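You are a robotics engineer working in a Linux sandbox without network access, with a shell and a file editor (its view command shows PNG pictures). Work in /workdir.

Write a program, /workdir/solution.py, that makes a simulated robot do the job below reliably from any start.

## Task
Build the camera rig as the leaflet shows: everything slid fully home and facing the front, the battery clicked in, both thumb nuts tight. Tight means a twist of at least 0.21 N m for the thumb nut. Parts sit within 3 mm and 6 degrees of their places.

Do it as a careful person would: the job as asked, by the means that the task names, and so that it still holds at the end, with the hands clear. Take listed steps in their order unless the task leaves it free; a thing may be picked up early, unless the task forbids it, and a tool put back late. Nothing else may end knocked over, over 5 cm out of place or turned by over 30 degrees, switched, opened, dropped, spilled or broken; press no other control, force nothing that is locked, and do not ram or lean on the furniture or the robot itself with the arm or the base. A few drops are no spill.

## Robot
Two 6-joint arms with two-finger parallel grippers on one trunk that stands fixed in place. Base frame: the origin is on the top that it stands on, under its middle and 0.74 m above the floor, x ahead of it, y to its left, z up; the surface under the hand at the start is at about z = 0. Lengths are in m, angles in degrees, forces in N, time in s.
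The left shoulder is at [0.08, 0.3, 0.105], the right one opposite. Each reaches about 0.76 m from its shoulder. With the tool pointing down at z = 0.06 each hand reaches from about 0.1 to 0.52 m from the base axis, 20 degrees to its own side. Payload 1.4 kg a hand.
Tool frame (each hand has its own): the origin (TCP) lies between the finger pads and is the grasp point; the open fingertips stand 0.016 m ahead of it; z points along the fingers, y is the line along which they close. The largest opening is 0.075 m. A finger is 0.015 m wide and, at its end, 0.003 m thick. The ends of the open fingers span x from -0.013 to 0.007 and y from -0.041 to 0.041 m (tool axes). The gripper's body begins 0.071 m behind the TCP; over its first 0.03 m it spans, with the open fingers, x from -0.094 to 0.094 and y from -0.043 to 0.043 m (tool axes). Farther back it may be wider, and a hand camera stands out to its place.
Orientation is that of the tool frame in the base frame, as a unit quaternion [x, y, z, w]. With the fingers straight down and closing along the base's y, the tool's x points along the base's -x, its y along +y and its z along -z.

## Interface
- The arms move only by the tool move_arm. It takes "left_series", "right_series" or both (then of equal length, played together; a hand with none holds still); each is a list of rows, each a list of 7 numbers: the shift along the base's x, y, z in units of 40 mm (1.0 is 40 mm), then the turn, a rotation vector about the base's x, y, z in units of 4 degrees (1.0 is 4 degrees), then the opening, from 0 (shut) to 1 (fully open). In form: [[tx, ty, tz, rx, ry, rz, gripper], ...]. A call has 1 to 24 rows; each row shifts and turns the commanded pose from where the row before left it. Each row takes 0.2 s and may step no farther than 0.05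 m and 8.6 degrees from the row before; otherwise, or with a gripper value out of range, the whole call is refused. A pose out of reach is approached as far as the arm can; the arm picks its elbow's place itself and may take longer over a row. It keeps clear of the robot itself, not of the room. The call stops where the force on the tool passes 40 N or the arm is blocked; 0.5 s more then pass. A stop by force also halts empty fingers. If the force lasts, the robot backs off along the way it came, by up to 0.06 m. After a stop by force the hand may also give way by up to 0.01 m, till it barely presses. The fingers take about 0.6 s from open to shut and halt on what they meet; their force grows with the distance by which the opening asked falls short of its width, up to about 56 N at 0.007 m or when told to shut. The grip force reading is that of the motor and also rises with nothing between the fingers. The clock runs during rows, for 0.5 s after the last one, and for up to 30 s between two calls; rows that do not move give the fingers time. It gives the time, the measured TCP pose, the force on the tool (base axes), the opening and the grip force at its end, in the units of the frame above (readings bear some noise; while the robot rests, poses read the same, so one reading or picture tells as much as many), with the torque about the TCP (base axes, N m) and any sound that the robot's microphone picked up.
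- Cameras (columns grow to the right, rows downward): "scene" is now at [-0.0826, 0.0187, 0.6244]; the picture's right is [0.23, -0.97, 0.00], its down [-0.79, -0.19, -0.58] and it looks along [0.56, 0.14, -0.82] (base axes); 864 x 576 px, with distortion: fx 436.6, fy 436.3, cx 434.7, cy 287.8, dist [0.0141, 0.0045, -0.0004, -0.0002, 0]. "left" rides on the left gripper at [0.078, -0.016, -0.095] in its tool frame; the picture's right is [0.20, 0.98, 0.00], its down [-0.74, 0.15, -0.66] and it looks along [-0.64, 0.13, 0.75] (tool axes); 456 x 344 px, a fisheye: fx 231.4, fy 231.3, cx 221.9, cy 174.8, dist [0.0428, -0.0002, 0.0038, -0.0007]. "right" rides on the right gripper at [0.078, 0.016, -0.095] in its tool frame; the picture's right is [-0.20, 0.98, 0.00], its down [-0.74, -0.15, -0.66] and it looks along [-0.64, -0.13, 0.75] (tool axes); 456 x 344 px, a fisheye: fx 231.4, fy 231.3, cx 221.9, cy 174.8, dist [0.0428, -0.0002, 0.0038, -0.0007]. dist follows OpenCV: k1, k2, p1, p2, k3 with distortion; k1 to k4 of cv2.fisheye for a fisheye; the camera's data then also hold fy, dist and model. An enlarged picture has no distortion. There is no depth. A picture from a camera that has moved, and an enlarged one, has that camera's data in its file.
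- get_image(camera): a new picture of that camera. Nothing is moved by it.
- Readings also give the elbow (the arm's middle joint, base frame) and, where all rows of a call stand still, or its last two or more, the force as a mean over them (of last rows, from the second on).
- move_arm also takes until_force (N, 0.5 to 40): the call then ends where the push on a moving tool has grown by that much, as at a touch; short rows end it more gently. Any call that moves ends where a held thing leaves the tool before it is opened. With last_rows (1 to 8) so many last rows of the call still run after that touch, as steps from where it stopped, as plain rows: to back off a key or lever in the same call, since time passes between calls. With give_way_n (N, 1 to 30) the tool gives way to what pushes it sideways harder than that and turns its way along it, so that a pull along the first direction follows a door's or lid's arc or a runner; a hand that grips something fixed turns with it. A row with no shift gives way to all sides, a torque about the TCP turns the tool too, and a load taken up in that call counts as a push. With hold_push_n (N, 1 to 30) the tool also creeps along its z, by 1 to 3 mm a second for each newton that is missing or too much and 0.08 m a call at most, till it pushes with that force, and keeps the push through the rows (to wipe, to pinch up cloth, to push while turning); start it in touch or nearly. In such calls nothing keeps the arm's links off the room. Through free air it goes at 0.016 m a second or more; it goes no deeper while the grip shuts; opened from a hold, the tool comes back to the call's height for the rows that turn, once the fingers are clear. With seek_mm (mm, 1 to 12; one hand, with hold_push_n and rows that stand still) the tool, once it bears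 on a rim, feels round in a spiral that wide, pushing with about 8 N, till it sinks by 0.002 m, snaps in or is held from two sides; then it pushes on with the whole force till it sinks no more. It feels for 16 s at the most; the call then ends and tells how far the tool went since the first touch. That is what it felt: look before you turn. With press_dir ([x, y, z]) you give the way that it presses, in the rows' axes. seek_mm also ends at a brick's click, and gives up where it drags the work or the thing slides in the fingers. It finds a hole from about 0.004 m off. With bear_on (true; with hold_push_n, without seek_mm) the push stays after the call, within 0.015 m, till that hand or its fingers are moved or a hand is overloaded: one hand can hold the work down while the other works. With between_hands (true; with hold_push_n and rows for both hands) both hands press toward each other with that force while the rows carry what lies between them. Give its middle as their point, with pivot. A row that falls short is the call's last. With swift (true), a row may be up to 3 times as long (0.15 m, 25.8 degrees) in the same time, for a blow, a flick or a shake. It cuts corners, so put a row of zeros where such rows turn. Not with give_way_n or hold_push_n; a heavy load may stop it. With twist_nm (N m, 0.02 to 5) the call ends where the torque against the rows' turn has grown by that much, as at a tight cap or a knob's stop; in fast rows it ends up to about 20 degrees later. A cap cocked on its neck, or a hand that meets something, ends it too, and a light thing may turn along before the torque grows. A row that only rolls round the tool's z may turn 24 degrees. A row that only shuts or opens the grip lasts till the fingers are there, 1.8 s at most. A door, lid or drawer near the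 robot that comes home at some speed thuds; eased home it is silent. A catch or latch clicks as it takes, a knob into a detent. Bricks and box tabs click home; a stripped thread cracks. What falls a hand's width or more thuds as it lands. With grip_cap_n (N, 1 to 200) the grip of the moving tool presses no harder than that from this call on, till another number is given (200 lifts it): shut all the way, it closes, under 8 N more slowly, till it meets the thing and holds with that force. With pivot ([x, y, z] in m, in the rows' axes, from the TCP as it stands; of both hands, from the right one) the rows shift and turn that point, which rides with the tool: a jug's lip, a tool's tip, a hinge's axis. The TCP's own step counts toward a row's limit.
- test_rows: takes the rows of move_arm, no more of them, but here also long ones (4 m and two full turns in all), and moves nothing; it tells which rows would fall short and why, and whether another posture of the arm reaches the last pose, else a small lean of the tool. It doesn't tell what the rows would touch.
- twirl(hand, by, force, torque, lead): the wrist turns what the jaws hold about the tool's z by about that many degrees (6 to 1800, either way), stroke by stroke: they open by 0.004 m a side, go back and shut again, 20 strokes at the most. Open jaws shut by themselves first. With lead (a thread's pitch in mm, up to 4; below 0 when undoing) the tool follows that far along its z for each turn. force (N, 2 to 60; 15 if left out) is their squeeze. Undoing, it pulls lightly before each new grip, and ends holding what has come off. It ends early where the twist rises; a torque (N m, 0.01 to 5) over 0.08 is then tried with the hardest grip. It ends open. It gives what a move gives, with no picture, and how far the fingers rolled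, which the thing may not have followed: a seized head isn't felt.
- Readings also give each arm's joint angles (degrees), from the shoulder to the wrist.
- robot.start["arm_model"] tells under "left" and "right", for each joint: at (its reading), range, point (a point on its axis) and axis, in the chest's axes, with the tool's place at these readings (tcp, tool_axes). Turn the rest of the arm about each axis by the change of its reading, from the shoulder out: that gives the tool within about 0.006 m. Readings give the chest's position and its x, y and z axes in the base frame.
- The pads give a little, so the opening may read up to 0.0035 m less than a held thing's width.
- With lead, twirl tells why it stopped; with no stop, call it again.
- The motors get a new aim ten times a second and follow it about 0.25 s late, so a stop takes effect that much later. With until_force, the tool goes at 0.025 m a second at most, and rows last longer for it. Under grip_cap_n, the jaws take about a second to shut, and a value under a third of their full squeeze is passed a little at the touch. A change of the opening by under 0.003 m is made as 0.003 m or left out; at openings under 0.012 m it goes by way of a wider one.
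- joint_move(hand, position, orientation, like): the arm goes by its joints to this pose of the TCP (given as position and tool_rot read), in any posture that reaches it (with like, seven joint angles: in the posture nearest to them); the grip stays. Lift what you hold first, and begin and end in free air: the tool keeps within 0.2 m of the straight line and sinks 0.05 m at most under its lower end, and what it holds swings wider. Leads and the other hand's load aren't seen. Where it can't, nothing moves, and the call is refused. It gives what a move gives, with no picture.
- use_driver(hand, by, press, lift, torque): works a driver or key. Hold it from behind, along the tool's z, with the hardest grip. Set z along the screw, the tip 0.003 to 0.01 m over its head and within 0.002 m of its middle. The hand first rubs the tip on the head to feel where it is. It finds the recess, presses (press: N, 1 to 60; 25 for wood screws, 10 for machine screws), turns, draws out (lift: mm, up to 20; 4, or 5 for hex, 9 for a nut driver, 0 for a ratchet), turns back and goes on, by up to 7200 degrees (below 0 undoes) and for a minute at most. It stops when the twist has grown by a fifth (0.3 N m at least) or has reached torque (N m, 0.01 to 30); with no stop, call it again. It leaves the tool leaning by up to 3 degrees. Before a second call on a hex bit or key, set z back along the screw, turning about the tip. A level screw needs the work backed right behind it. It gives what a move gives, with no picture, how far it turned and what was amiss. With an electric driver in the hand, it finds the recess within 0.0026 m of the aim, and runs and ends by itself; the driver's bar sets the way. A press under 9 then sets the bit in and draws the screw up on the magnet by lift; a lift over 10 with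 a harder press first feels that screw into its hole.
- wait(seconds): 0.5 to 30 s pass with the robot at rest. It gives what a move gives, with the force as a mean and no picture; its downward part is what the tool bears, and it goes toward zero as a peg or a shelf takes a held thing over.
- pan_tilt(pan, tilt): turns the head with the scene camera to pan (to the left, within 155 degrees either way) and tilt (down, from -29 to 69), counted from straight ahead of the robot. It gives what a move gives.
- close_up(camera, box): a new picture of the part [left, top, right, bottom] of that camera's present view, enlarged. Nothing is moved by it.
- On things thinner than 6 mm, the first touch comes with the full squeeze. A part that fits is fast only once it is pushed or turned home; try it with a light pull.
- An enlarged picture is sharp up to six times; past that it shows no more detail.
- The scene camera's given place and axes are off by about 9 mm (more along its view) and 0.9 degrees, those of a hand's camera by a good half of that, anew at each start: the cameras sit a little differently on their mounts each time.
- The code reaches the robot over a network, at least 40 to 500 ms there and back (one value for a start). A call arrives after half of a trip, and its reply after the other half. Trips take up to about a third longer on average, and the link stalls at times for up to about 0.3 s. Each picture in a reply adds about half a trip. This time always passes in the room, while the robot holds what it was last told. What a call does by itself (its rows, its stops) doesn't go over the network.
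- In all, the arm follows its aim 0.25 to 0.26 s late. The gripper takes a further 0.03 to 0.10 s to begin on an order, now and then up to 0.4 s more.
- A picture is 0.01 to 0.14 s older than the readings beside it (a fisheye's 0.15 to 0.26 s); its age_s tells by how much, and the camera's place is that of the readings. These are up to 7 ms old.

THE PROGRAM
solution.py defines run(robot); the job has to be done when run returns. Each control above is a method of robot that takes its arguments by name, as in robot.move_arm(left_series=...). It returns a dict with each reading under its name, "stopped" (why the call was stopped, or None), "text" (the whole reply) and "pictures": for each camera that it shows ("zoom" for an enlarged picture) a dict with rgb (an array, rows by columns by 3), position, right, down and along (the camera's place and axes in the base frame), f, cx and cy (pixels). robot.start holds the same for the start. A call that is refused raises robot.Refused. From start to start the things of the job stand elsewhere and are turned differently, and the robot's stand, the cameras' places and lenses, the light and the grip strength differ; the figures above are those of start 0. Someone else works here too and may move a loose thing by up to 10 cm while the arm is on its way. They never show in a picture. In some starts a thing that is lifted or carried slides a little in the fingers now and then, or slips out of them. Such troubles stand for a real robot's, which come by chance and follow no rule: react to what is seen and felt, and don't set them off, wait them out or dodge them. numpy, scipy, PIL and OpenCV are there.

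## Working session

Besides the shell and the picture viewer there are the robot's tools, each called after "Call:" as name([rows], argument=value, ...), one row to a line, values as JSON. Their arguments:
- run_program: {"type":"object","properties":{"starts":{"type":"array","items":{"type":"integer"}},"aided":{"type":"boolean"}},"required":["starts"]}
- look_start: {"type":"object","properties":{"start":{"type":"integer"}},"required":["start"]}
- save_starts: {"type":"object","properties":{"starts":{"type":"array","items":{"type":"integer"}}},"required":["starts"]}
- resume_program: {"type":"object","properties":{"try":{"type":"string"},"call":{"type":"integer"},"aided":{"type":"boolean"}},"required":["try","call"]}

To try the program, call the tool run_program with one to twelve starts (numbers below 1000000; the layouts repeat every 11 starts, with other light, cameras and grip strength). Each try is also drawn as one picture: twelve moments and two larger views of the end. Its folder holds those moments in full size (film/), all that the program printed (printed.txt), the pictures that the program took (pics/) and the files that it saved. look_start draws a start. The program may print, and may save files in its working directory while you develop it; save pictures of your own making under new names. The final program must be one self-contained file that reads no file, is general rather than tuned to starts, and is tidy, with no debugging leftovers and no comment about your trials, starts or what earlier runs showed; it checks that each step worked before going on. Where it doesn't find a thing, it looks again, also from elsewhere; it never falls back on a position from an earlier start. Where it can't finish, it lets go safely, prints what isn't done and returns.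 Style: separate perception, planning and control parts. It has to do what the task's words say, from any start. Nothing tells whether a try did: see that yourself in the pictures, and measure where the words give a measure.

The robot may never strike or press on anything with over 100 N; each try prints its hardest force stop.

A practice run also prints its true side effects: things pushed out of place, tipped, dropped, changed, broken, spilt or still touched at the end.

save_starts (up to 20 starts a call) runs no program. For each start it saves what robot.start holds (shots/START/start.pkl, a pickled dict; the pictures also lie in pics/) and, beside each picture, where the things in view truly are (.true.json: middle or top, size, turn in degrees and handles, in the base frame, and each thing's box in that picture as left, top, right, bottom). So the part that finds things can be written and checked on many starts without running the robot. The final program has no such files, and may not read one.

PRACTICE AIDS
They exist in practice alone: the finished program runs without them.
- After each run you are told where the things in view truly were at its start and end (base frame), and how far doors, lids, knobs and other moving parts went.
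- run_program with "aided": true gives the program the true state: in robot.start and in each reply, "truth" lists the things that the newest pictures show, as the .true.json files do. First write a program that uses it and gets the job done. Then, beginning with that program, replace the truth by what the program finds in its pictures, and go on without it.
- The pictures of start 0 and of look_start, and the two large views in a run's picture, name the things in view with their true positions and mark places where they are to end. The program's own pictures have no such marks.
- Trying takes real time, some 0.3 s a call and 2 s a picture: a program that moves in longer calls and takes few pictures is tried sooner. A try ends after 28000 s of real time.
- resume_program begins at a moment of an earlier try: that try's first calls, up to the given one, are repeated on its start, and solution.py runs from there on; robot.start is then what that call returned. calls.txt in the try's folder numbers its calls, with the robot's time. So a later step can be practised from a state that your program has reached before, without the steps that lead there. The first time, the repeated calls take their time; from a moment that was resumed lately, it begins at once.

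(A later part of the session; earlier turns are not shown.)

```bash
cd /workdir; cat src/b_solids.py src/c_models.py
```

```text
# =====================================================================================
# Solids: the shapes that the parts are modelled from
# =====================================================================================

class Block:
    """The convex hull of some corners (mm), with a colour and rounded edges."""

    def __init__(self, corners, colour, bevel=0.4, drawn=True):
        self.corners = np.asarray(corners, float) * MM
        self.colour, self.bevel, self.drawn = colour, bevel * MM, drawn
        planes = ConvexHull(self.corners).equations
        self.planes = planes[np.unique(planes.round(5) + 0.0, axis=0, return_index=True)[1]]

    def distance(self, points):
        return (points @ self.planes[:, :3].T + self.planes[:, 3]).max(-1)

    def edges(self, step):
        """Points on the edges with their tangents and the normals of both faces."""
        on = np.abs(self.corners @ self.planes[:, :3].T + self.planes[:, 3]) < 1e-6
        for a, b in itertools.combinations(range(len(self.planes)), 2):
            ends = self.corners[on[:, a] & on[:, b]]
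            if len(ends) < 2 or self.planes[a, :3] @ self.planes[b, :3] > 0.95:
                continue
            tangent = unit(np.cross(self.planes[a, :3], self.planes[b, :3]))
            first, last = ends[np.argmin(ends @ tangent)], ends[np.argmax(ends @ tangent)]
            count = max(1, int(np.linalg.norm(last - first) / step + 0.01))
            points = first + ((np.arange(count) + 0.5) / count)[:, None] * (last - first)
            yield points, tangent, self.planes[a, :3], self.planes[b, :3]


class Drum:
    """A cylinder or tube (mm) between two points on its axis."""

    def __init__(self, start, end, radius, colour, bore=0.0, bevel=0.4, drawn=True):
        self.start, self.end = np.asarray(start, float) * MM, np.asarray(end, float) * MM
        self.radius, self.bore, self.bevel = radius * MM, bore * MM, bevel * MM
        self.colour, self.drawn = colour, drawn
        self.axis, self.length = unit(self.end - self.start), np.linalg.norm(self.end - self.start)
        self.u = unit(np.cross(self.axis, X if abs(self.axis[0]) < 0.9 else Y))
        self.v = np.cross(self.axis, self.u)
        ring = self.ring(12)[0] * self.radius * 1.03
        self.corners = np.vstack([self.start + ring, self.end + ring])

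    def ring(self, count):
        angle = (np.arange(count)[:, None] + 0.5) * 2 * math.pi / count
        return np.cos(angle) * self.u + np.sin(angle) * self.v, np.cos(angle) * self.v - np.sin(angle) * self.u

    def distance(self, points):
        along = (points - self.start) @ self.axis
        radial = np.linalg.norm(points - self.start - along[..., None] * self.axis, axis=-1)
        return np.maximum(np.maximum(-along, along - self.length), radial - self.radius)

    def edges(self, step):
        for radius, outward in ((self.radius, 1), (self.bore, -1)):
            if radius > 0:
                normals, tangents = self.ring(max(10, int(2 * math.pi * radius / step)))
                yield self.start + radius * normals, tangents, outward * normals, -self.axis
                yield self.end + radius * normals, tangents, outward * normals, self.axis

    def flanks(self, eye, step):
        """Points on the two straight outlines that the drum shows to an eye, and their normals."""
        toward = eye - self.start
        toward = toward - (toward @ self.axis) * self.axis
        share = self.radius / np.linalg.norm(toward)
        if share >= 1:
            return np.zeros((0, 3)), np.zeros((0, 3))
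        toward = unit(toward)
        sides = share * toward + np.outer([-1, 1], math.sqrt(1 - share ** 2) * np.cross(self.axis, toward))
        count = max(1, int(self.length / step + 0.01))
        line = self.start + ((np.arange(count) + 0.5) / count * self.length)[:, None] * self.axis
        normals = np.repeat(sides, count, 0)
        return np.tile(line, (2, 1)) + self.radius * normals, normals

    def cast(self, eye, rays):
        """Distances to the first hits of rays from one eye, and the normals there."""
        o = eye - self.start
        oa, ra = o @ self.axis, rays @ self.axis
        op, rp = o - oa * self.axis, rays - ra[:, None] * self.axis
        a, b = (rp * rp).sum(1) + 1e-12, rp @ op
        ra = np.where(np.abs(ra) < 1e-9, 1e-9, ra)
        ends = np.stack([-oa / ra, (self.length - oa) / ra])

        def crossing(radius):
            square = b * b - a * (op @ op - radius ** 2)
            root = np.sqrt(np.maximum(square, 0))
            return np.where(square > 0, (-b - root) / a, np.inf), (-b + root) / a

        enter, leave = crossing(self.radius)
        on_end = ends.min(0) > enter
        t, leave = np.maximum(enter, ends.min(0)), np.minimum(leave, ends.max(0))
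        sign = np.ones(len(rays))
        if self.bore > 0:
            hole_in, hole_out = crossing(self.bore)
            inside = (t > hole_in) & (t < hole_out)
            t, on_end, sign = np.where(inside, hole_out, t), on_end & ~inside, np.where(inside, -1, 1)
        hit = (t < leave) & (t > 0)
        radial = sign[:, None] * unit(op + np.where(hit, t, 0)[:, None] * rp)
        return np.where(hit, t, np.inf), np.where(on_end[:, None], -np.sign(ra)[:, None] * self.axis, radial)


def box(x, y, z, colour, bevel=0.4, drawn=True):
    """A block from its spans in mm; a single number stands for plus and minus that much."""
    spans = [(-s, s) if np.isscalar(s) else s for s in (x, y, z)]
    return Block(list(itertools.product(*spans)), colour, bevel, drawn)


def slab(outline, z, colour, bevel=0.4, drawn=True):
    """An upright prism on a convex outline."""
    return Block([(x, y, h) for x, y in outline for h in z], colour, bevel, drawn)


class Model:
    """A rigid thing made of solids."""

    STEP = 1.5 * MM

    def __init__(self, solids):
        self.blocks = [s for s in solids if isinstance(s, Block)]
        self.drums = [s for s in solids if isinstance(s, Drum)]
        self.solids = self.blocks + self.drums
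        self.colours = np.array([s.colour for s in self.solids], float)
        self.corners = np.vstack([s.corners for s in self.solids])
        self.low, self.high = self.corners.min(0), self.corners.max(0)
        self.centre = (self.low + self.high) / 2
        self.radius = np.linalg.norm(self.corners - self.centre, axis=1).max()
        self.planes = np.zeros((max([len(b.planes) for b in self.blocks] + [1]), len(self.blocks), 4), np.float32)
        for i, block in enumerate(self.blocks):
            self.planes[:, i] = np.resize(block.planes, (len(self.planes), 4))
        self._creases = None

    def distance(self, points):
        """A lower bound of the distance of points from the model; negative inside."""
        return np.min([s.distance(points) for s in self.solids], axis=0)

    def creases(self):
        if self._creases is None:
            rows = [np.zeros((0, 13))]
            for solid in self.solids:
                for points, *vectors in solid.edges(self.STEP) if solid.drawn else ():
                    rows.append(np.hstack([points] + [np.broadcast_to(v, points.shape) for v in vectors]
                                          + [np.full((len(points), 1), solid.bevel)]))
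            self._creases = np.vstack(rows)
        return self._creases

    def outline(self, eye):
        """Points where an eye may see an edge: on the sharp shape, on the rounded one, and their tangents."""
        rows = self.creases()
        points, tangents, one, two, bevel = rows[:, :3], rows[:, 3:6], rows[:, 6:9], rows[:, 9:12], rows[:, 12:]
        sight = eye - points
        sees_one, sees_two = (sight * one).sum(1) > 0, (sight * two).sum(1) > 0
        middle = unit(one + two)
        grazing = unit(np.cross(tangents, sight))
        grazing *= np.sign((grazing * middle).sum(1))[:, None]
        core = points - bevel * middle / np.maximum((middle * one).sum(1), 0.5)[:, None]
        rounded = core + bevel * np.where((sees_one & sees_two)[:, None], middle, grazing)
        keep = sees_one | sees_two
        found = [(points[keep], rounded[keep], tangents[keep])]
        for drum in self.drums:
            if drum.drawn:
                flank = drum.flanks(eye, self.STEP)[0]
                found.append((flank, flank, np.broadcast_to(drum.axis, flank.shape)))
        return [np.vstack(column) for column in zip(*found)]

    def cast(self, eye, rays):
        """First hits of rays from one eye: distances, normals and the solids' numbers."""
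        t, normals, which = np.full(len(rays), np.inf), np.zeros((len(rays), 3)), np.zeros(len(rays), int)
        toward = self.centre - eye
        near = np.flatnonzero(toward @ toward - np.maximum(rays @ toward, 0) ** 2 < self.radius ** 2)
        if not len(near):
            return t, normals, which
        rays, every = rays[near], np.arange(len(near))
        if self.blocks:
            slope = self.planes[..., :3] @ rays.T.astype(np.float32)
            slope[np.abs(slope) < 1e-9] = 1e-9
            cross = -(self.planes[..., :3] @ eye + self.planes[..., 3]).astype(np.float32)[..., None] / slope
            entering = np.where(slope < 0, cross, -np.inf)
            enter, leave = entering.max(0), np.where(slope > 0, cross, np.inf).min(0)
            enter[(enter >= leave) | (enter <= 0)] = np.inf
            block = enter.argmin(0)
            t[near], which[near] = enter[block, every], block
            normals[near] = self.planes[entering[:, block, every].argmax(0), block, :3]
        for i, drum in enumerate(self.drums):
            toward = (drum.start + drum.end) / 2 - eye
            close = toward @ toward - (rays @ toward) ** 2 < drum.radius ** 2 + drum.length ** 2 / 4
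            if close.any():
                hit, normal = drum.cast(eye, rays[close])
                first = hit < t[near[close]] + 1e-5
                index = near[close][first & np.isfinite(hit)]
                first &= np.isfinite(hit)
                t[index], normals[index], which[index] = hit[first], normal[first], len(self.blocks) + i
        return t, normals, which


# =====================================================================================
# The things of the job. Lengths in mm; x is to the right, -y the front, z = 0 the foot
# =====================================================================================

TABLE_COLOUR = (205, 200, 200)
DARK, SLATE, GREY, WHITE = (62, 62, 64), (100, 100, 104), (175, 172, 175), (215, 215, 220)
RED, GREEN, BLUE, ORANGE = (215, 70, 62), (75, 190, 110), (105, 150, 210), (235, 160, 65)
WOOD, BRASS, PINE, STEEL = (190, 115, 65), (185, 145, 45), (205, 155, 95), (120, 117, 115)
SIDES = (-1, 1)


def span(side, a, b):
    return sorted((side * a, side * b))


def shoe(x, z, half, gap, slot, front, stop, back, height, lip):
    """A red slide-in shoe that is open to the front."""
    solids = [box((x - half, x + half), (stop, back), (z, z + height), RED)]
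    for side in SIDES:
        rail = ((half, front), (half, stop), (gap, stop), (gap, front + 3.5), (gap + 3.5, front))
        solids += [slab([(x + side * a, b) for a, b in rail], (z + lip, z + height), RED),
                   box(sorted((x + side * slot, x + side * half)), (front, stop), (z, z + lip), RED)]
    return solids


def shoe_foot(y):
    """The foot and locking wheel under the light and the microphone."""
    outline = [(i * a, y + j * b) for a, b in ((10, 8.5), (8, 10.5)) for i in SIDES for j in SIDES]
    return [slab(outline, (0, 3.3), GREY, 0.3), Drum((0, y, 3.3), (0, y, 9), 5.5, DARK, drawn=False),
            Drum((0, y, 9), (0, y, 14), 11, DARK, drawn=False)]


def make_models():
    """Each thing's shape; the undrawn solids hide and collide but give no edges."""
    stand = [box(90, 65, (0, 11.5), DARK, 1.5), box(125, (-15.5, 32.1), (31, 40), GREY, 0.7),
             box(28.2, (-63.3, -15.5), (31, 40), GREY, 0.7), Drum((0, 5, 11), (0, 5, 31), 16, DARK, drawn=False),
             *shoe(0, 40, 27.6, 15.7, 20.5, -16.5, 27.2, 32.1, 8.2, 4.5),
             *[Drum((side * 105, 5, 40), (side * 105, 5, 164), 4, GREY, bevel=0.7) for side in SIDES]]
    bar = [box(125, (-5, 27), (0, 12), GREY, 0.5)]
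    for side in SIDES:
        bar += [box(span(side, 29.5, 60.5), (-27, -5), (0, 12), GREY, 0.5),
                Drum((side * 105, 11, -0.02), (side * 105, 11, 12.02), 4.7, STEEL, bevel=0),
                *shoe(side * 45, 12, 15.5, 6.7, 11.5, 0, 22.3, 26.2, 6.2, 4)]
    camera = [box(50, (-4, 36), (10, 42), DARK, 1), box((-50, 10.5), (-4, 36), (42, 69.5), WHITE, 1),
              box((45.1, 50), (-4, 36), (42, 69.5), WHITE, 0.5), box((10.5, 45.1), (-4, 7.6), (42, 69.5), WHITE, 0.5),
              box((10.5, 45.1), (24.3, 36), (42, 69.5), WHITE, 0.5), box(35.5, (36, 36.6), (16, 59.7), DARK, 0),
              Drum((0, -39, 39.5), (0, -22, 39.5), 20, SLATE, bevel=1),
              Drum((0, -22, 39.5), (0, -4, 39.5), 22.1, DARK, bevel=1),
              Drum((-16.3, 22.4, 69.5), (-16.3, 22.4, 71), 9, DARK), Drum((-36.2, 9.7, 69.5), (-36.2, 9.7, 71.3), 4.5, RED),
              box(19.2, (-6, 38), (0, 4.2), DARK, 0.5), box(14, (-4, 36), (4.2, 10), DARK, drawn=False)]
    hood = [*[box(span(side, 24.7, 28), 15, (0, 50), DARK) for side in SIDES],
            box(24.7, 15, (0, 3.3), DARK), box(24.7, 15, (46.7, 50), DARK),
            Drum((0, -1.2, 25), (0, 14.5, 25), 23.5, DARK, bore=20.2)]
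    light = [box(29, (-4.8, 13.5), (16, 59.6), DARK, 1.5), box(23, (-5.1, -4.8), (21, 57), (225, 215, 180), 0),
             box(29, (-13.5, -4.8), (16, 20.3), DARK), *shoe_foot(1.7)]
    for side in SIDES:
        light += [box(span(side, 25.4, 29), (-13.5, -4.8), (20.3, 59), DARK),
                  box(span(side, 21, 25.4), (-13.5, -9.6), (20.3, 59), DARK)]
    microphone = [Drum((0, -42, 34), (0, -1.7, 34), 9.1, GREY, bevel=1), Drum((0, -1.7, 34), (0, 14.5, 34), 13.5, RED, bevel=1),
                  Drum((0, 14.5, 34), (0, 42, 34), 10.2, SLATE, bevel=1), box(5, (1, 11), (14, 22), RED, drawn=False),
                  *shoe_foot(5.8)]
    holder = [box(36, 20, (0, 4.2), PINE, 0.7)]
    for side in SIDES:
        holder += [box(36, span(side, 2.6, 12), (4.2, 22), PINE, 0.7), box(span(side, 26, 36), 2.6, (4.2, 22), PINE, 0.7)]
    plates = []
    for side in SIDES:
        outline = ((-35, 300), (35, 300), (35, 205.3), (30, 200.3), (-30, 200.3), (-35, 205.3))
        plates += [slab([(60 + x, side * y) for x, y in outline], (-1, 0.1), STEEL, 0),
                   Drum((60, side * 300, 0), (60, side * 300, 160), 46, STEEL, drawn=False),
                   *[Drum((x, side * y, -1), (x, side * y, 0.11), 2.8, TABLE_COLOUR, bevel=0)
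                     for x in (40, 80) for y in (210, 250)]]
    board = [(x, y + 0.81 * back, z - 0.59 * back) for x in (-210, 210) for y, z in ((-96.5, 140), (96.5, 405)) for back in (0, 4)]
    easel = [Block(board, WHITE, 0), box(220, (-110, 110), (122, 138), PINE, 1),
             *[box(span(side, 200, 215), (-100, 110), (0, 122), PINE, 1) for side in SIDES],
             Block([(x, y, z) for x in (-210, 210) for y, z in ((-92, 138), (100, 400), (110, 138))], GREY, drawn=False)]
    shapes = dict(
        stand=stand, bar=bar, camera=camera, hood=hood, light=light, microphone=microphone, holder=holder,
        plates=plates, easel=easel,
        windshield=[Drum((0, -18, 15.5), (0, 26, 15.5), 15.7, BLUE, bore=9.5, bevel=1.5),
                    Drum((0, -26, 15.5), (0, -18, 15.5), 12, BLUE, bevel=4, drawn=False)],
        filter=[box(25, 2.1, (0, 44), ORANGE), box(13, 2.1, (44, 58), ORANGE, 0.7)],
        battery=[box(17, 8, (0, 28.6), DARK, 0.7), box(17, 8, (28.6, 43), GREEN, 1.2)],
        grip=[Drum((0, 0, 0), (0, 0, 95), 14.5, WOOD, bore=4.8, bevel=1.4)],
        nut=[Drum((0, 0, 6), (0, 0, 15), 14.2, BRASS, bore=4, bevel=1.2), Drum((0, 0, 0), (0, 0, 6), 8.5, BRASS, bore=4)])
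    return {name: Model(solids) for name, solids in shapes.items()}


def make_finger(side):
    """A finger in the tool's axes, with its pad on the plane y = 0."""
    def block(corners, **more):
        return Block([(x, side * y, z) for x, y, z in corners], STEEL, **more)

    tip = block([(7, 0, 16), (-5, 0, 16), (-36, 0, -17), (-36, 0, -45), (7, 0, -45),
                 (7, 3, 16), (-5, 3, 16), (7, 27, -45), (-36, 27, -45), (-36, 12, -17)])
    root = block([(x, y, z) for x in (-36, 7) for y in (0, 27) for z in (-70, -45)], drawn=False)
    heel = block([(x, y, z) for x, z in ((-36, -17), (-62, -37), (-62, -70), (-36, -70)) for y in (0, 20)], drawn=False)
    spur = block([(x, y, z) for x, z in ((-62, -37), (-95, -48), (-95, -70), (-62, -70)) for y in (0, 18)], drawn=False)
    return Model([tip, root, heel, spur])


def make_palm(hand):
    """The gripper's body and its camera, in the tool's axes."""
    y = -16 if hand == "left" else 16
    return Model([box((-96, 9), 56, (-90, -62), STEEL, drawn=False), box((-98, -68), 16, (-118, -88), DARK, drawn=False),
                  Drum((-44, 0, -88), (-44, 0, -196), 31, STEEL, drawn=False),
                  box((-20, 80), (y - 14, y + 8), (-122, -100), STEEL, drawn=False),
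                  box((80, 103), (y - 15, y + 15), (-122, -90), DARK, drawn=False)])


MODELS = make_models()
FINGERS = [make_finger(side) for side in SIDES]
PALMS = {hand: make_palm(hand) for hand in HANDS}
UPPER_ARM = Model([Drum((0, 0, -30), (0, 0, 310), 52, WHITE, drawn=False)])
FOREARM = Model([Drum((0, 0, -20), (0, 0, 290), 62, WHITE, drawn=False)])
WRIST = Model([box((-32, 95), 36, (-80, 34), STEEL, drawn=False)])
POLE = Model([Drum((0, 0, 0), (0, 0, 45), 52, STEEL, drawn=False), Drum((0, 0, 0), (0, 0, 560), 28, STEEL, drawn=False)])
```

```bash
cd /workdir; cat src/d_vision.py; cat dev/env.py dev/mini.py dev/exp2.py dev/data.py
```

```text
# =====================================================================================
# Perception: fitting models to the edges in pictures
# =====================================================================================

class View:
    """A picture with its lens and with the camera's place as the robot gives it."""

    def __init__(self, picture, camera):
        self.camera, self.rgb = camera, np.asarray(picture["rgb"])
        axes = np.array([picture["right"], picture["down"], picture["along"]], float).T
        self.given = pose(picture["position"], Rotation.from_matrix(axes).as_matrix())
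        self.f = float(picture["f"])
        self.scale = np.array([self.f, picture.get("fy", self.f)], float)
        self.centre = np.array([picture["cx"], picture["cy"]], float)
        self.lens, self.dist = picture.get("model"), picture.get("dist")
        self.size = np.array(self.rgb.shape[1::-1])
        self._levels = []

    def project(self, points):
        """Pixels of points given in the camera's own axes."""
        z = points[..., 2:]
        if self.lens == "fisheye":
            radius = np.linalg.norm(points[..., :2], axis=-1, keepdims=True) + 1e-12
            angle = np.minimum(np.arctan2(radius, z), 1.5)
            flat = points[..., :2] / radius * angle * np.polyval([*self.dist[::-1], 1], angle ** 2)
        else:
            flat = points[..., :2] / np.maximum(z, 1e-3)
            if self.lens is not None:
                k1, k2, p1, p2, k3 = self.dist
                square = (flat ** 2).sum(-1, keepdims=True)
                skew = 2 * flat * (flat @ [p2, p1])[..., None] + square * [p2, p1]
                flat = flat * np.polyval([k3, k2, k1, 1], square) + skew
        return flat * self.scale + self.centre

    def shows(self, pixels, border=2.0):
        inside = ((pixels > border) & (pixels < self.size - 1 - border)).all(-1)
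        if self.lens == "fisheye":
            inside &= np.linalg.norm(pixels - self.centre, axis=-1) < 1.08 * self.f - border
        return inside

    def level(self, n):
        """The picture's log colours, halved n times."""
        if not self._levels:
            self._levels.append(np.log(cv2.GaussianBlur(self.rgb.astype(np.float32), (0, 0), 0.7) + DARK_FLOOR))
        while len(self._levels) <= n:
            self._levels.append(cv2.pyrDown(self._levels[-1]))
        return self._levels[n]

    def sample(self, pixels, n=0):
        """Log colours at pixels (..., 2) of the full picture."""
        at = (pixels / 2 ** n).astype(np.float32).reshape(len(pixels), -1, 2)
        found = cv2.remap(self.level(n), at, None, cv2.INTER_LINEAR, borderMode=cv2.BORDER_REPLICATE)
        return found.reshape(pixels.shape[:-1] + (3,))


DARK_FLOOR = 12.0


def trace(models, poses, eye, rays):
    """What rays from an eye hit first: distances, normals, log colours and the models' numbers."""
    t = np.where(rays[:, 2] < -1e-3, -(eye[2] + 0.3 * MM) / np.minimum(rays[:, 2], -1e-3), np.inf)
    normals, which = np.tile(Z, (len(rays), 1)), np.full(len(rays), -1)
    colours = np.where(t[:, None] < 1.2, np.array(TABLE_COLOUR, float), np.nan)
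    for i, (model, T) in enumerate(zip(models, poses)):
        hit, normal, solid = model.cast((eye - T[:3, 3]) @ T[:3, :3], rays @ T[:3, :3])
        first = hit < t
        t[first], which[first] = hit[first], i
        normals[first], colours[first] = normal[first] @ T[:3, :3].T, model.colours[solid[first]]
    return t, normals, np.log(colours + DARK_FLOOR), which


class Edges:
    """The edge points of some models that one view should show."""

    def __init__(self, view, camera, models, poses, wanted, spacing, limit=260):
        eye, to_camera = camera[:3, 3], inv(camera)
        found = [(np.zeros((0, 3)),) * 3 + (np.zeros(0, int), np.zeros(0))]
        for i in wanted:
            T = poses[i]
            sharp, points, tangents = models[i].outline(apply(inv(T), eye))
            sharp, points, tangents = apply(T, sharp), apply(T, points), tangents @ T[:3, :3].T
            local = apply(to_camera, points)
            pixels = view.project(local)
            length = np.linalg.norm(view.project(local + Model.STEP * tangents @ camera[:3, :3]) - pixels, axis=1)
            length *= view.shows(pixels, 4) & (local[:, 2] > 0.02)
            gap = max(spacing, length.sum() / (2 * limit))
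            keep = np.flatnonzero(np.diff(np.floor(np.cumsum(np.minimum(length / gap, 1))), prepend=0) > 0)
            found.append((sharp[keep], points[keep], tangents[keep], np.full(len(keep), i),
                          Model.STEP * np.maximum(1, gap / length[keep])))
        sharp, points, tangents, body, span = [np.concatenate(column) for column in zip(*found)]
        distance = np.linalg.norm(sharp - eye, axis=1)
        rays = unit(sharp - eye)
        across = unit(np.cross(rays, tangents))
        offset = across * (0.25 * MM / distance[:, None])
        t, normals, colours, which = [a.reshape((2, len(rays)) + a.shape[1:]) for a in
                                      trace(models, poses, eye, unit(np.vstack([rays + offset, rays - offset])))]
        slack = 0.5 * MM + 0.6 * MM / np.maximum(np.abs((normals * rays).sum(-1)), 0.06)
        step = colours[0] - colours[1]
        bend = (normals[0] * normals[1]).sum(1) < 0.9
        jump = np.minimum(t.max(0), 9) - np.minimum(t.min(0), 9) > 2 * MM + slack.max(0)
        paint = np.nan_to_num(np.abs(step).max(1), nan=1) > 0.2
        keep = ((t > distance - slack).all(0) & ((which == body) & (t < distance + slack)).any(0)
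                & (bend | jump | paint))
        self.view, self.points, self.body, self.span = view, points[keep], body[keep], span[keep]
        self.step, self.distance, across = np.nan_to_num(step[keep]), distance[keep], across[keep]
        self.plain = (~paint & ~bend)[keep]
        local = apply(to_camera, self.points)
        self.pixels = view.project(local)
        slopes = np.stack([view.project(local + 1e-5 * axis) - self.pixels for axis in camera[:3, :3]], 2) / 1e-5
        along = unit((slopes @ tangents[keep, :, None])[..., 0])
        self.normals = along[:, ::-1] * [1, -1]
        self.normals *= np.sign((self.normals * (slopes @ across[..., None])[..., 0]).sum(1))[:, None]
        self.gradient = (self.normals[:, None] @ slopes)[:, 0]

    def peaks(self, level, reach, count=5):
        """The picture's edges across each point: their offsets in pixels and how well they suit it (0 to 1)."""
        size = 2 ** level
        offsets = np.arange(-reach - 2, reach + 3) * size
        along = self.normals[:, ::-1] * [1, -1]
        pixels = (self.pixels[:, None, None] + offsets[:, None, None] * self.normals[:, None, None]
                  + (np.arange(-2, 3) * 1.3 * size)[:, None] * along[:, None, None])
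        colours = self.view.sample(pixels, level)
        slope = colours[:, 2:] - colours[:, :-2]
        mean = slope.mean(2)
        light = mean.mean(2)
        expected_light = self.step.mean(1, keepdims=True)
        expected_hue = self.step - expected_light
        wrong_way = (np.abs(expected_light) > 0.7) & (light * expected_light < 0)
        grey = np.abs(light) * np.where(wrong_way, 0.15, 1.0)
        hue = np.maximum(((mean - light[..., None]) * unit(expected_hue)[:, None]).sum(2), 0)
        coloured = np.linalg.norm(expected_hue, axis=1, keepdims=True) > 0.3
        strength = np.where(coloured, 0.8 * hue + 0.03 * grey, grey)
        skew = np.abs((colours[:, 1:-1, 3:] - colours[:, 1:-1, :2]).mean((2, 3))) * 0.5
        before, here, after = strength[:, :-2], strength[:, 1:-1], strength[:, 2:]
        weight = here ** 2 / (here ** 2 + 0.03 ** 2 + (1.5 * skew[:, 1:-1]) ** 2)
        weight *= 0.6 + 0.4 * here / (here + 0.15)
        weight *= (here > before) & (here >= after) & self.view.shows(pixels[:, 2:-2, 2], size)
        between = np.clip(0.5 * (before - after) / np.minimum(before - 2 * here + after, -1e-9), -0.5, 0.5)
        best = np.argsort(-weight, axis=1)[:, :count]
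        return (np.take_along_axis(offsets[2:-2] + between * size, best, 1),
                np.take_along_axis(weight, best, 1))


class Fit:
    """Finds the unknowns that make models lie on the edges of pictures.

    place(x) gives the cameras' poses and the bodies' poses; x has a normal prior.
    Only the wanted bodies are fitted, the others just hide them.
    """

    def __init__(self, views, models, wanted, place, covariance, start=None):
        self.views, self.models, self.wanted, self.place = views, models, list(wanted), place
        self.prior = np.linalg.inv(covariance)
        self.x = np.zeros(len(covariance)) if start is None else np.array(start, float)
        self.covariance = covariance
        self.random = np.random.default_rng(0)
        self.support, self.length, self.score = {}, {}, 0.0

    def motions(self):
        """Poses of cameras and bodies, and their twists per unknown."""
        cameras, poses = self.place(self.x)
        frames = np.array([*cameras, *poses])
        twists = np.zeros((len(frames), 6, len(self.x)))
        back = np.linalg.inv(frames)
        for k in range(len(self.x)):
            moved = self.place(self.x + 1e-6 * np.eye(len(self.x))[k])
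            change = (np.array([*moved[0], *moved[1]]) - frames) @ back / 1e-6
            twists[:, :, k] = change[:, [0, 1, 2, 2, 0, 1], [3, 3, 3, 1, 2, 0]]
        return cameras, poses, twists[:len(cameras)], twists[len(cameras):]

    def measure(self, spread, spacing):
        """Edge candidates for all model points, searched as far as the covariance `spread` lets them stray."""
        cameras, poses, camera_twists, body_twists = self.motions()
        rows = []
        for view, camera, camera_twist in zip(self.views, cameras, camera_twists):
            edges = Edges(view, camera, self.models, poses, self.wanted, spacing)
            if not len(edges.points):
                continue
            lever = np.hstack([edges.gradient, np.cross(edges.points, edges.gradient)])
            slopes = (lever[:, None] @ (body_twists[edges.body] - camera_twist))[:, 0]
            stray = 2.5 * np.percentile(np.sqrt(((slopes @ spread) * slopes).sum(1)), 85) + 3
            level = int(np.clip(np.ceil(np.log2(stray / 22)), 0, 3))
            offsets, weights = edges.peaks(level, int(min(stray / 2 ** level, 30)) + 1, 6)
            per_metre = np.linalg.norm(edges.gradient, axis=1)
            noise = np.hypot(0.8 * 2 ** level, 0.25 * MM * per_metre)
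            worth = np.minimum(edges.span / (6 * MM), 1) * np.where(edges.plain, 0.4, 1.0)
            rows.append((slopes / noise[:, None], offsets / noise[:, None], weights, worth, edges.body, edges.span))
        return [np.concatenate(column) for column in zip(*rows)] if rows else None

    def search(self, slopes, offsets, weights, worth, spread):
        """The best step within the spread, by sifting random steps."""
        pick = self.random.permutation(len(slopes))[:350]
        share = worth[pick] * worth.sum() / worth[pick].sum()
        slopes, half = slopes[pick].astype(np.float32), 80
        grid = np.arange(-half, half + 1) / 2
        row = (np.arange(len(pick)) * len(grid) + half)[None]
        root = np.linalg.cholesky(spread + 1e-14 * np.eye(len(spread)))
        steps = self.random.normal(size=(2500, len(spread))) @ root.T * 1.1
        for width, stride in ((2.2, 0.45), (1.8, 0.3), (1.5, 0.2), (1.3, 0.12), (1.1, 0.07), (1.0, 0.04)):
            table = (weights[pick, :, None] * np.exp(-0.5 * ((grid - offsets[pick, :, None]) / width) ** 2)).max(1)
            table = (np.log(0.25 + table) * share[:, None]).astype(np.float32).ravel()
            index = np.clip(np.rint(2 * steps.astype(np.float32) @ slopes.T), -half, half).astype(np.int32)
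            total = self.x + steps
            value = table[index + row].sum(1) - 0.5 * ((total @ self.prior) * total).sum(1)
            best = steps[np.argsort(-value)[:40]]
            fresh = self.random.normal(size=(800, len(spread))) @ root.T * stride * self.random.uniform(0.2, 1, (800, 1))
            mates = best[self.random.integers(0, 40, (2, 800))]
            fresh += (mates[0] - mates[1]) * self.random.uniform(0, 0.8, (800, 1))
            steps = np.vstack([best, np.tile(best, (20, 1)) + fresh])
        return best[0]

    def settle(self, step, slopes, offsets, weights, worth, body, span):
        for width in (2.0, 1.6, 1.3, 1.1, 1.0, 1.0, 1.0):
            near = weights * np.exp(-0.5 * ((offsets - (slopes @ step)[:, None]) / width) ** 2)
            trust = near / (near.sum(1, keepdims=True) + 0.25) * worth[:, None]
            information = slopes.T @ (slopes * trust.sum(1)[:, None]) + self.prior
            step = np.linalg.solve(information, slopes.T @ (trust * offsets).sum(1) - self.prior @ self.x)
        self.x, self.covariance = self.x + step, np.linalg.inv(information)
        match = near.max(1)
        for i in self.wanted:
            mine = body == i
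            self.length[i] = span[mine].sum()
            self.support[i] = (match * worth)[mine].sum() / (worth[mine].sum() + 1e-9)
        self.score = (np.log(0.25 + match) * worth).sum() / worth.sum() - math.log(0.25)

    def run(self, spread=None, searches=2, spacing=5.0):
        spread = self.covariance if spread is None else spread
        for round_ in range(searches + 2):
            found = self.measure(spread, spacing)
            if found is None:
                self.support, self.length = {i: 0.0 for i in self.wanted}, {i: 0.0 for i in self.wanted}
                break
            step = self.search(*found[:4], spread) if round_ < searches else np.zeros(len(self.x))
            self.settle(step, *found)
            narrowed = spread / 9 + self.covariance
            spread = narrowed if round_ + 1 < searches else 2 * self.covariance
        return self
import os
os.environ['OPENBLAS_NUM_THREADS']='1'
for f in ('src/a_geometry.py','src/b_solids.py','src/d_vision.py','dev/shapes.py'): exec(compile(open(f).read(),f,'exec'))
from rect import *
import time,sys
np.set_printoptions(precision=2,suppress=True,linewidth=170)
def mkview(p,cam):
    return View(dict(p,rgb=cv2.imdecode(p['jpg'],1)),cam)
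def overlay(view,cam,models,poses,wanted,crop=True,size=380,g=.6):
    im=gam(view.rgb[:,:,::-1],g).copy(); e=Edges(view,cam,models,poses,wanted,3,2000)
    if not len(e.pixels): return np.zeros((size,size,3),'u1')
    lo,hi=e.pixels.min(0),e.pixels.max(0); c=(lo+hi)/2; w=(hi-lo).max()*1.15+10
    if not crop: c=view.size/2; w=view.size.max()
    s=size/w; M=np.array([[s,0,size/2-c[0]*s],[0,s,size/2-c[1]*s]])
    if s<.8: im=cv2.GaussianBlur(im,(0,0),.4/s)
    im=cv2.warpAffine(im,M,(size,size),flags=cv2.INTER_CUBIC)
    for p in e.pixels*s+M[:,2]:
        x,y=int(round(p[0])),int(round(p[1]))
        if 0<=x<size and 0<=y<size: im[y,x]=(255,0,255)
    return im
def truepose(t):
    n=t['name'].split()[-1]; T=flat_pose(*t['centre'][:2],t['yaw']*DEG,.005 if n=='filter' else 0)
    return n,T
import pickle,time,json
np.set_printoptions(precision=2,suppress=True,linewidth=170)
class Mini:
    def __init__(s,robot):
        s.robot=robot; s.r=robot.start; s.K={h:Kinematics(h,s.r['arm_model'][h]) for h in HANDS}
        s.cmd={h:s.tool(h) for h in HANDS}; s.grip={h:1.0 for h in HANDS}; s.log=[]
    def tool(s,h): return pose(s.r[h+'_position'],Rotation.from_quat(s.r[h+'_tool_rot']).as_matrix())
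    def q(s,h): return s.K[h].from_reading(s.r[h+'_joint angles'])
    def go(s,h,q1):
        K=s.K[h]; q0=K.solve(s.cmd[h])[0]; n=1
        while True:
            Ts=K.tool(q0+np.linspace(0,1,n+1)[:,None]*(q1-q0))
            rows=[np.r_[(b[:3,3]-a[:3,3])/.04,rotvec(b[:3,:3]@a[:3,:3].T)/DEG/4,s.grip[h]] for a,b in zip(Ts,Ts[1:])]
            if max(max(np.linalg.norm(r[:3])/1.0,np.linalg.norm(r[3:6])/2.0) for r in rows)<1: break
            n+=1
        for i in range(0,n,24):
            s.r=s.robot.move_arm(**{h+'_series':[r.tolist() for r in rows[i:i+24]]})
            if s.r['stopped']: print('STOP',s.r['stopped'])
        s.cmd[h]=Ts[-1]
    def park(s):
        for h in HANDS:
            q=s.q(h); q[1]=-15*DEG; s.go(h,q)
            q=np.array([-s.K[h].sign*125,5,100,75,0,0])*DEG; s.go(h,q)
    def note(s,r,tag):
        s.log.append(dict(tag=tag,truth=r.get('truth'),read={k:v for k,v in s.r.items() if k not in('pictures','truth','text','arm_model')},pic={k:({a:b for a,b in v.items()}) for k,v in r['pictures'].items()}))
        for v in s.log[-1]['pic'].values(): v['jpg']=cv2.imencode('.png',v.pop('rgb'))[1]
    def save(s): pickle.dump(s.log,open('log.pkl','wb'))
def run(robot):
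    m=Mini(robot); m.park(); seen={}
    for pan,tilt in ((45,60),(0,58),(-45,60)):
        m.r=robot.pan_tilt(pan=pan,tilt=tilt); r=robot.get_image(camera='scene'); m.note(r,'wide'); c=r['pictures']['scene']
        things=[t for t in r['truth'] if 'leaflet' not in t['name'] and 'holder' not in t['name']]+[dict(name='plate',centre=[.06,y,0],size=[.2,.1,0]) for y in(.3,-.3)]
        for t in things:
            p=np.array(t['centre'])-c['position']; z=p@c['along']; u=p@c['right']/z*c['f']+c['cx']; v=p@c['down']/z*c['f']+c['cy']
            key=(t['name'],round(t['centre'][0],2),round(t['centre'][1],2))
            w=max(72,np.linalg.norm(t['size'])*.62/z*c['f']); hh=w*2/3
            if key in seen or u<w+60 or u>864-w-60 or v<hh or v>576-hh: continue
            seen[key]=1
            m.note(robot.close_up(camera='scene',box=[u-w,v-hh,u+w,v+hh]),t)
    m.save()
import pickle,glob,cv2,numpy as np
def logs(pat):
    for f in sorted(glob.glob(f'runs/{pat}/log.pkl')):
        L=pickle.load(open(f,'rb'))
        for e in L:
            e['run']=f.split('/')[1]
            yield e
def img(p): return cv2.imdecode(p["jpg"],1)[:,:,::-1].copy()
def gam(im,g=.6): return (255*(im/255.)**g).astype('u1')
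def sheet(ims,n,path):
    ims=list(ims)
    while len(ims)%n: ims.append(ims[0]*0)
    cv2.imwrite(path,np.vstack([np.hstack(ims[i:i+n]) for i in range(0,len(ims),n)]))
```

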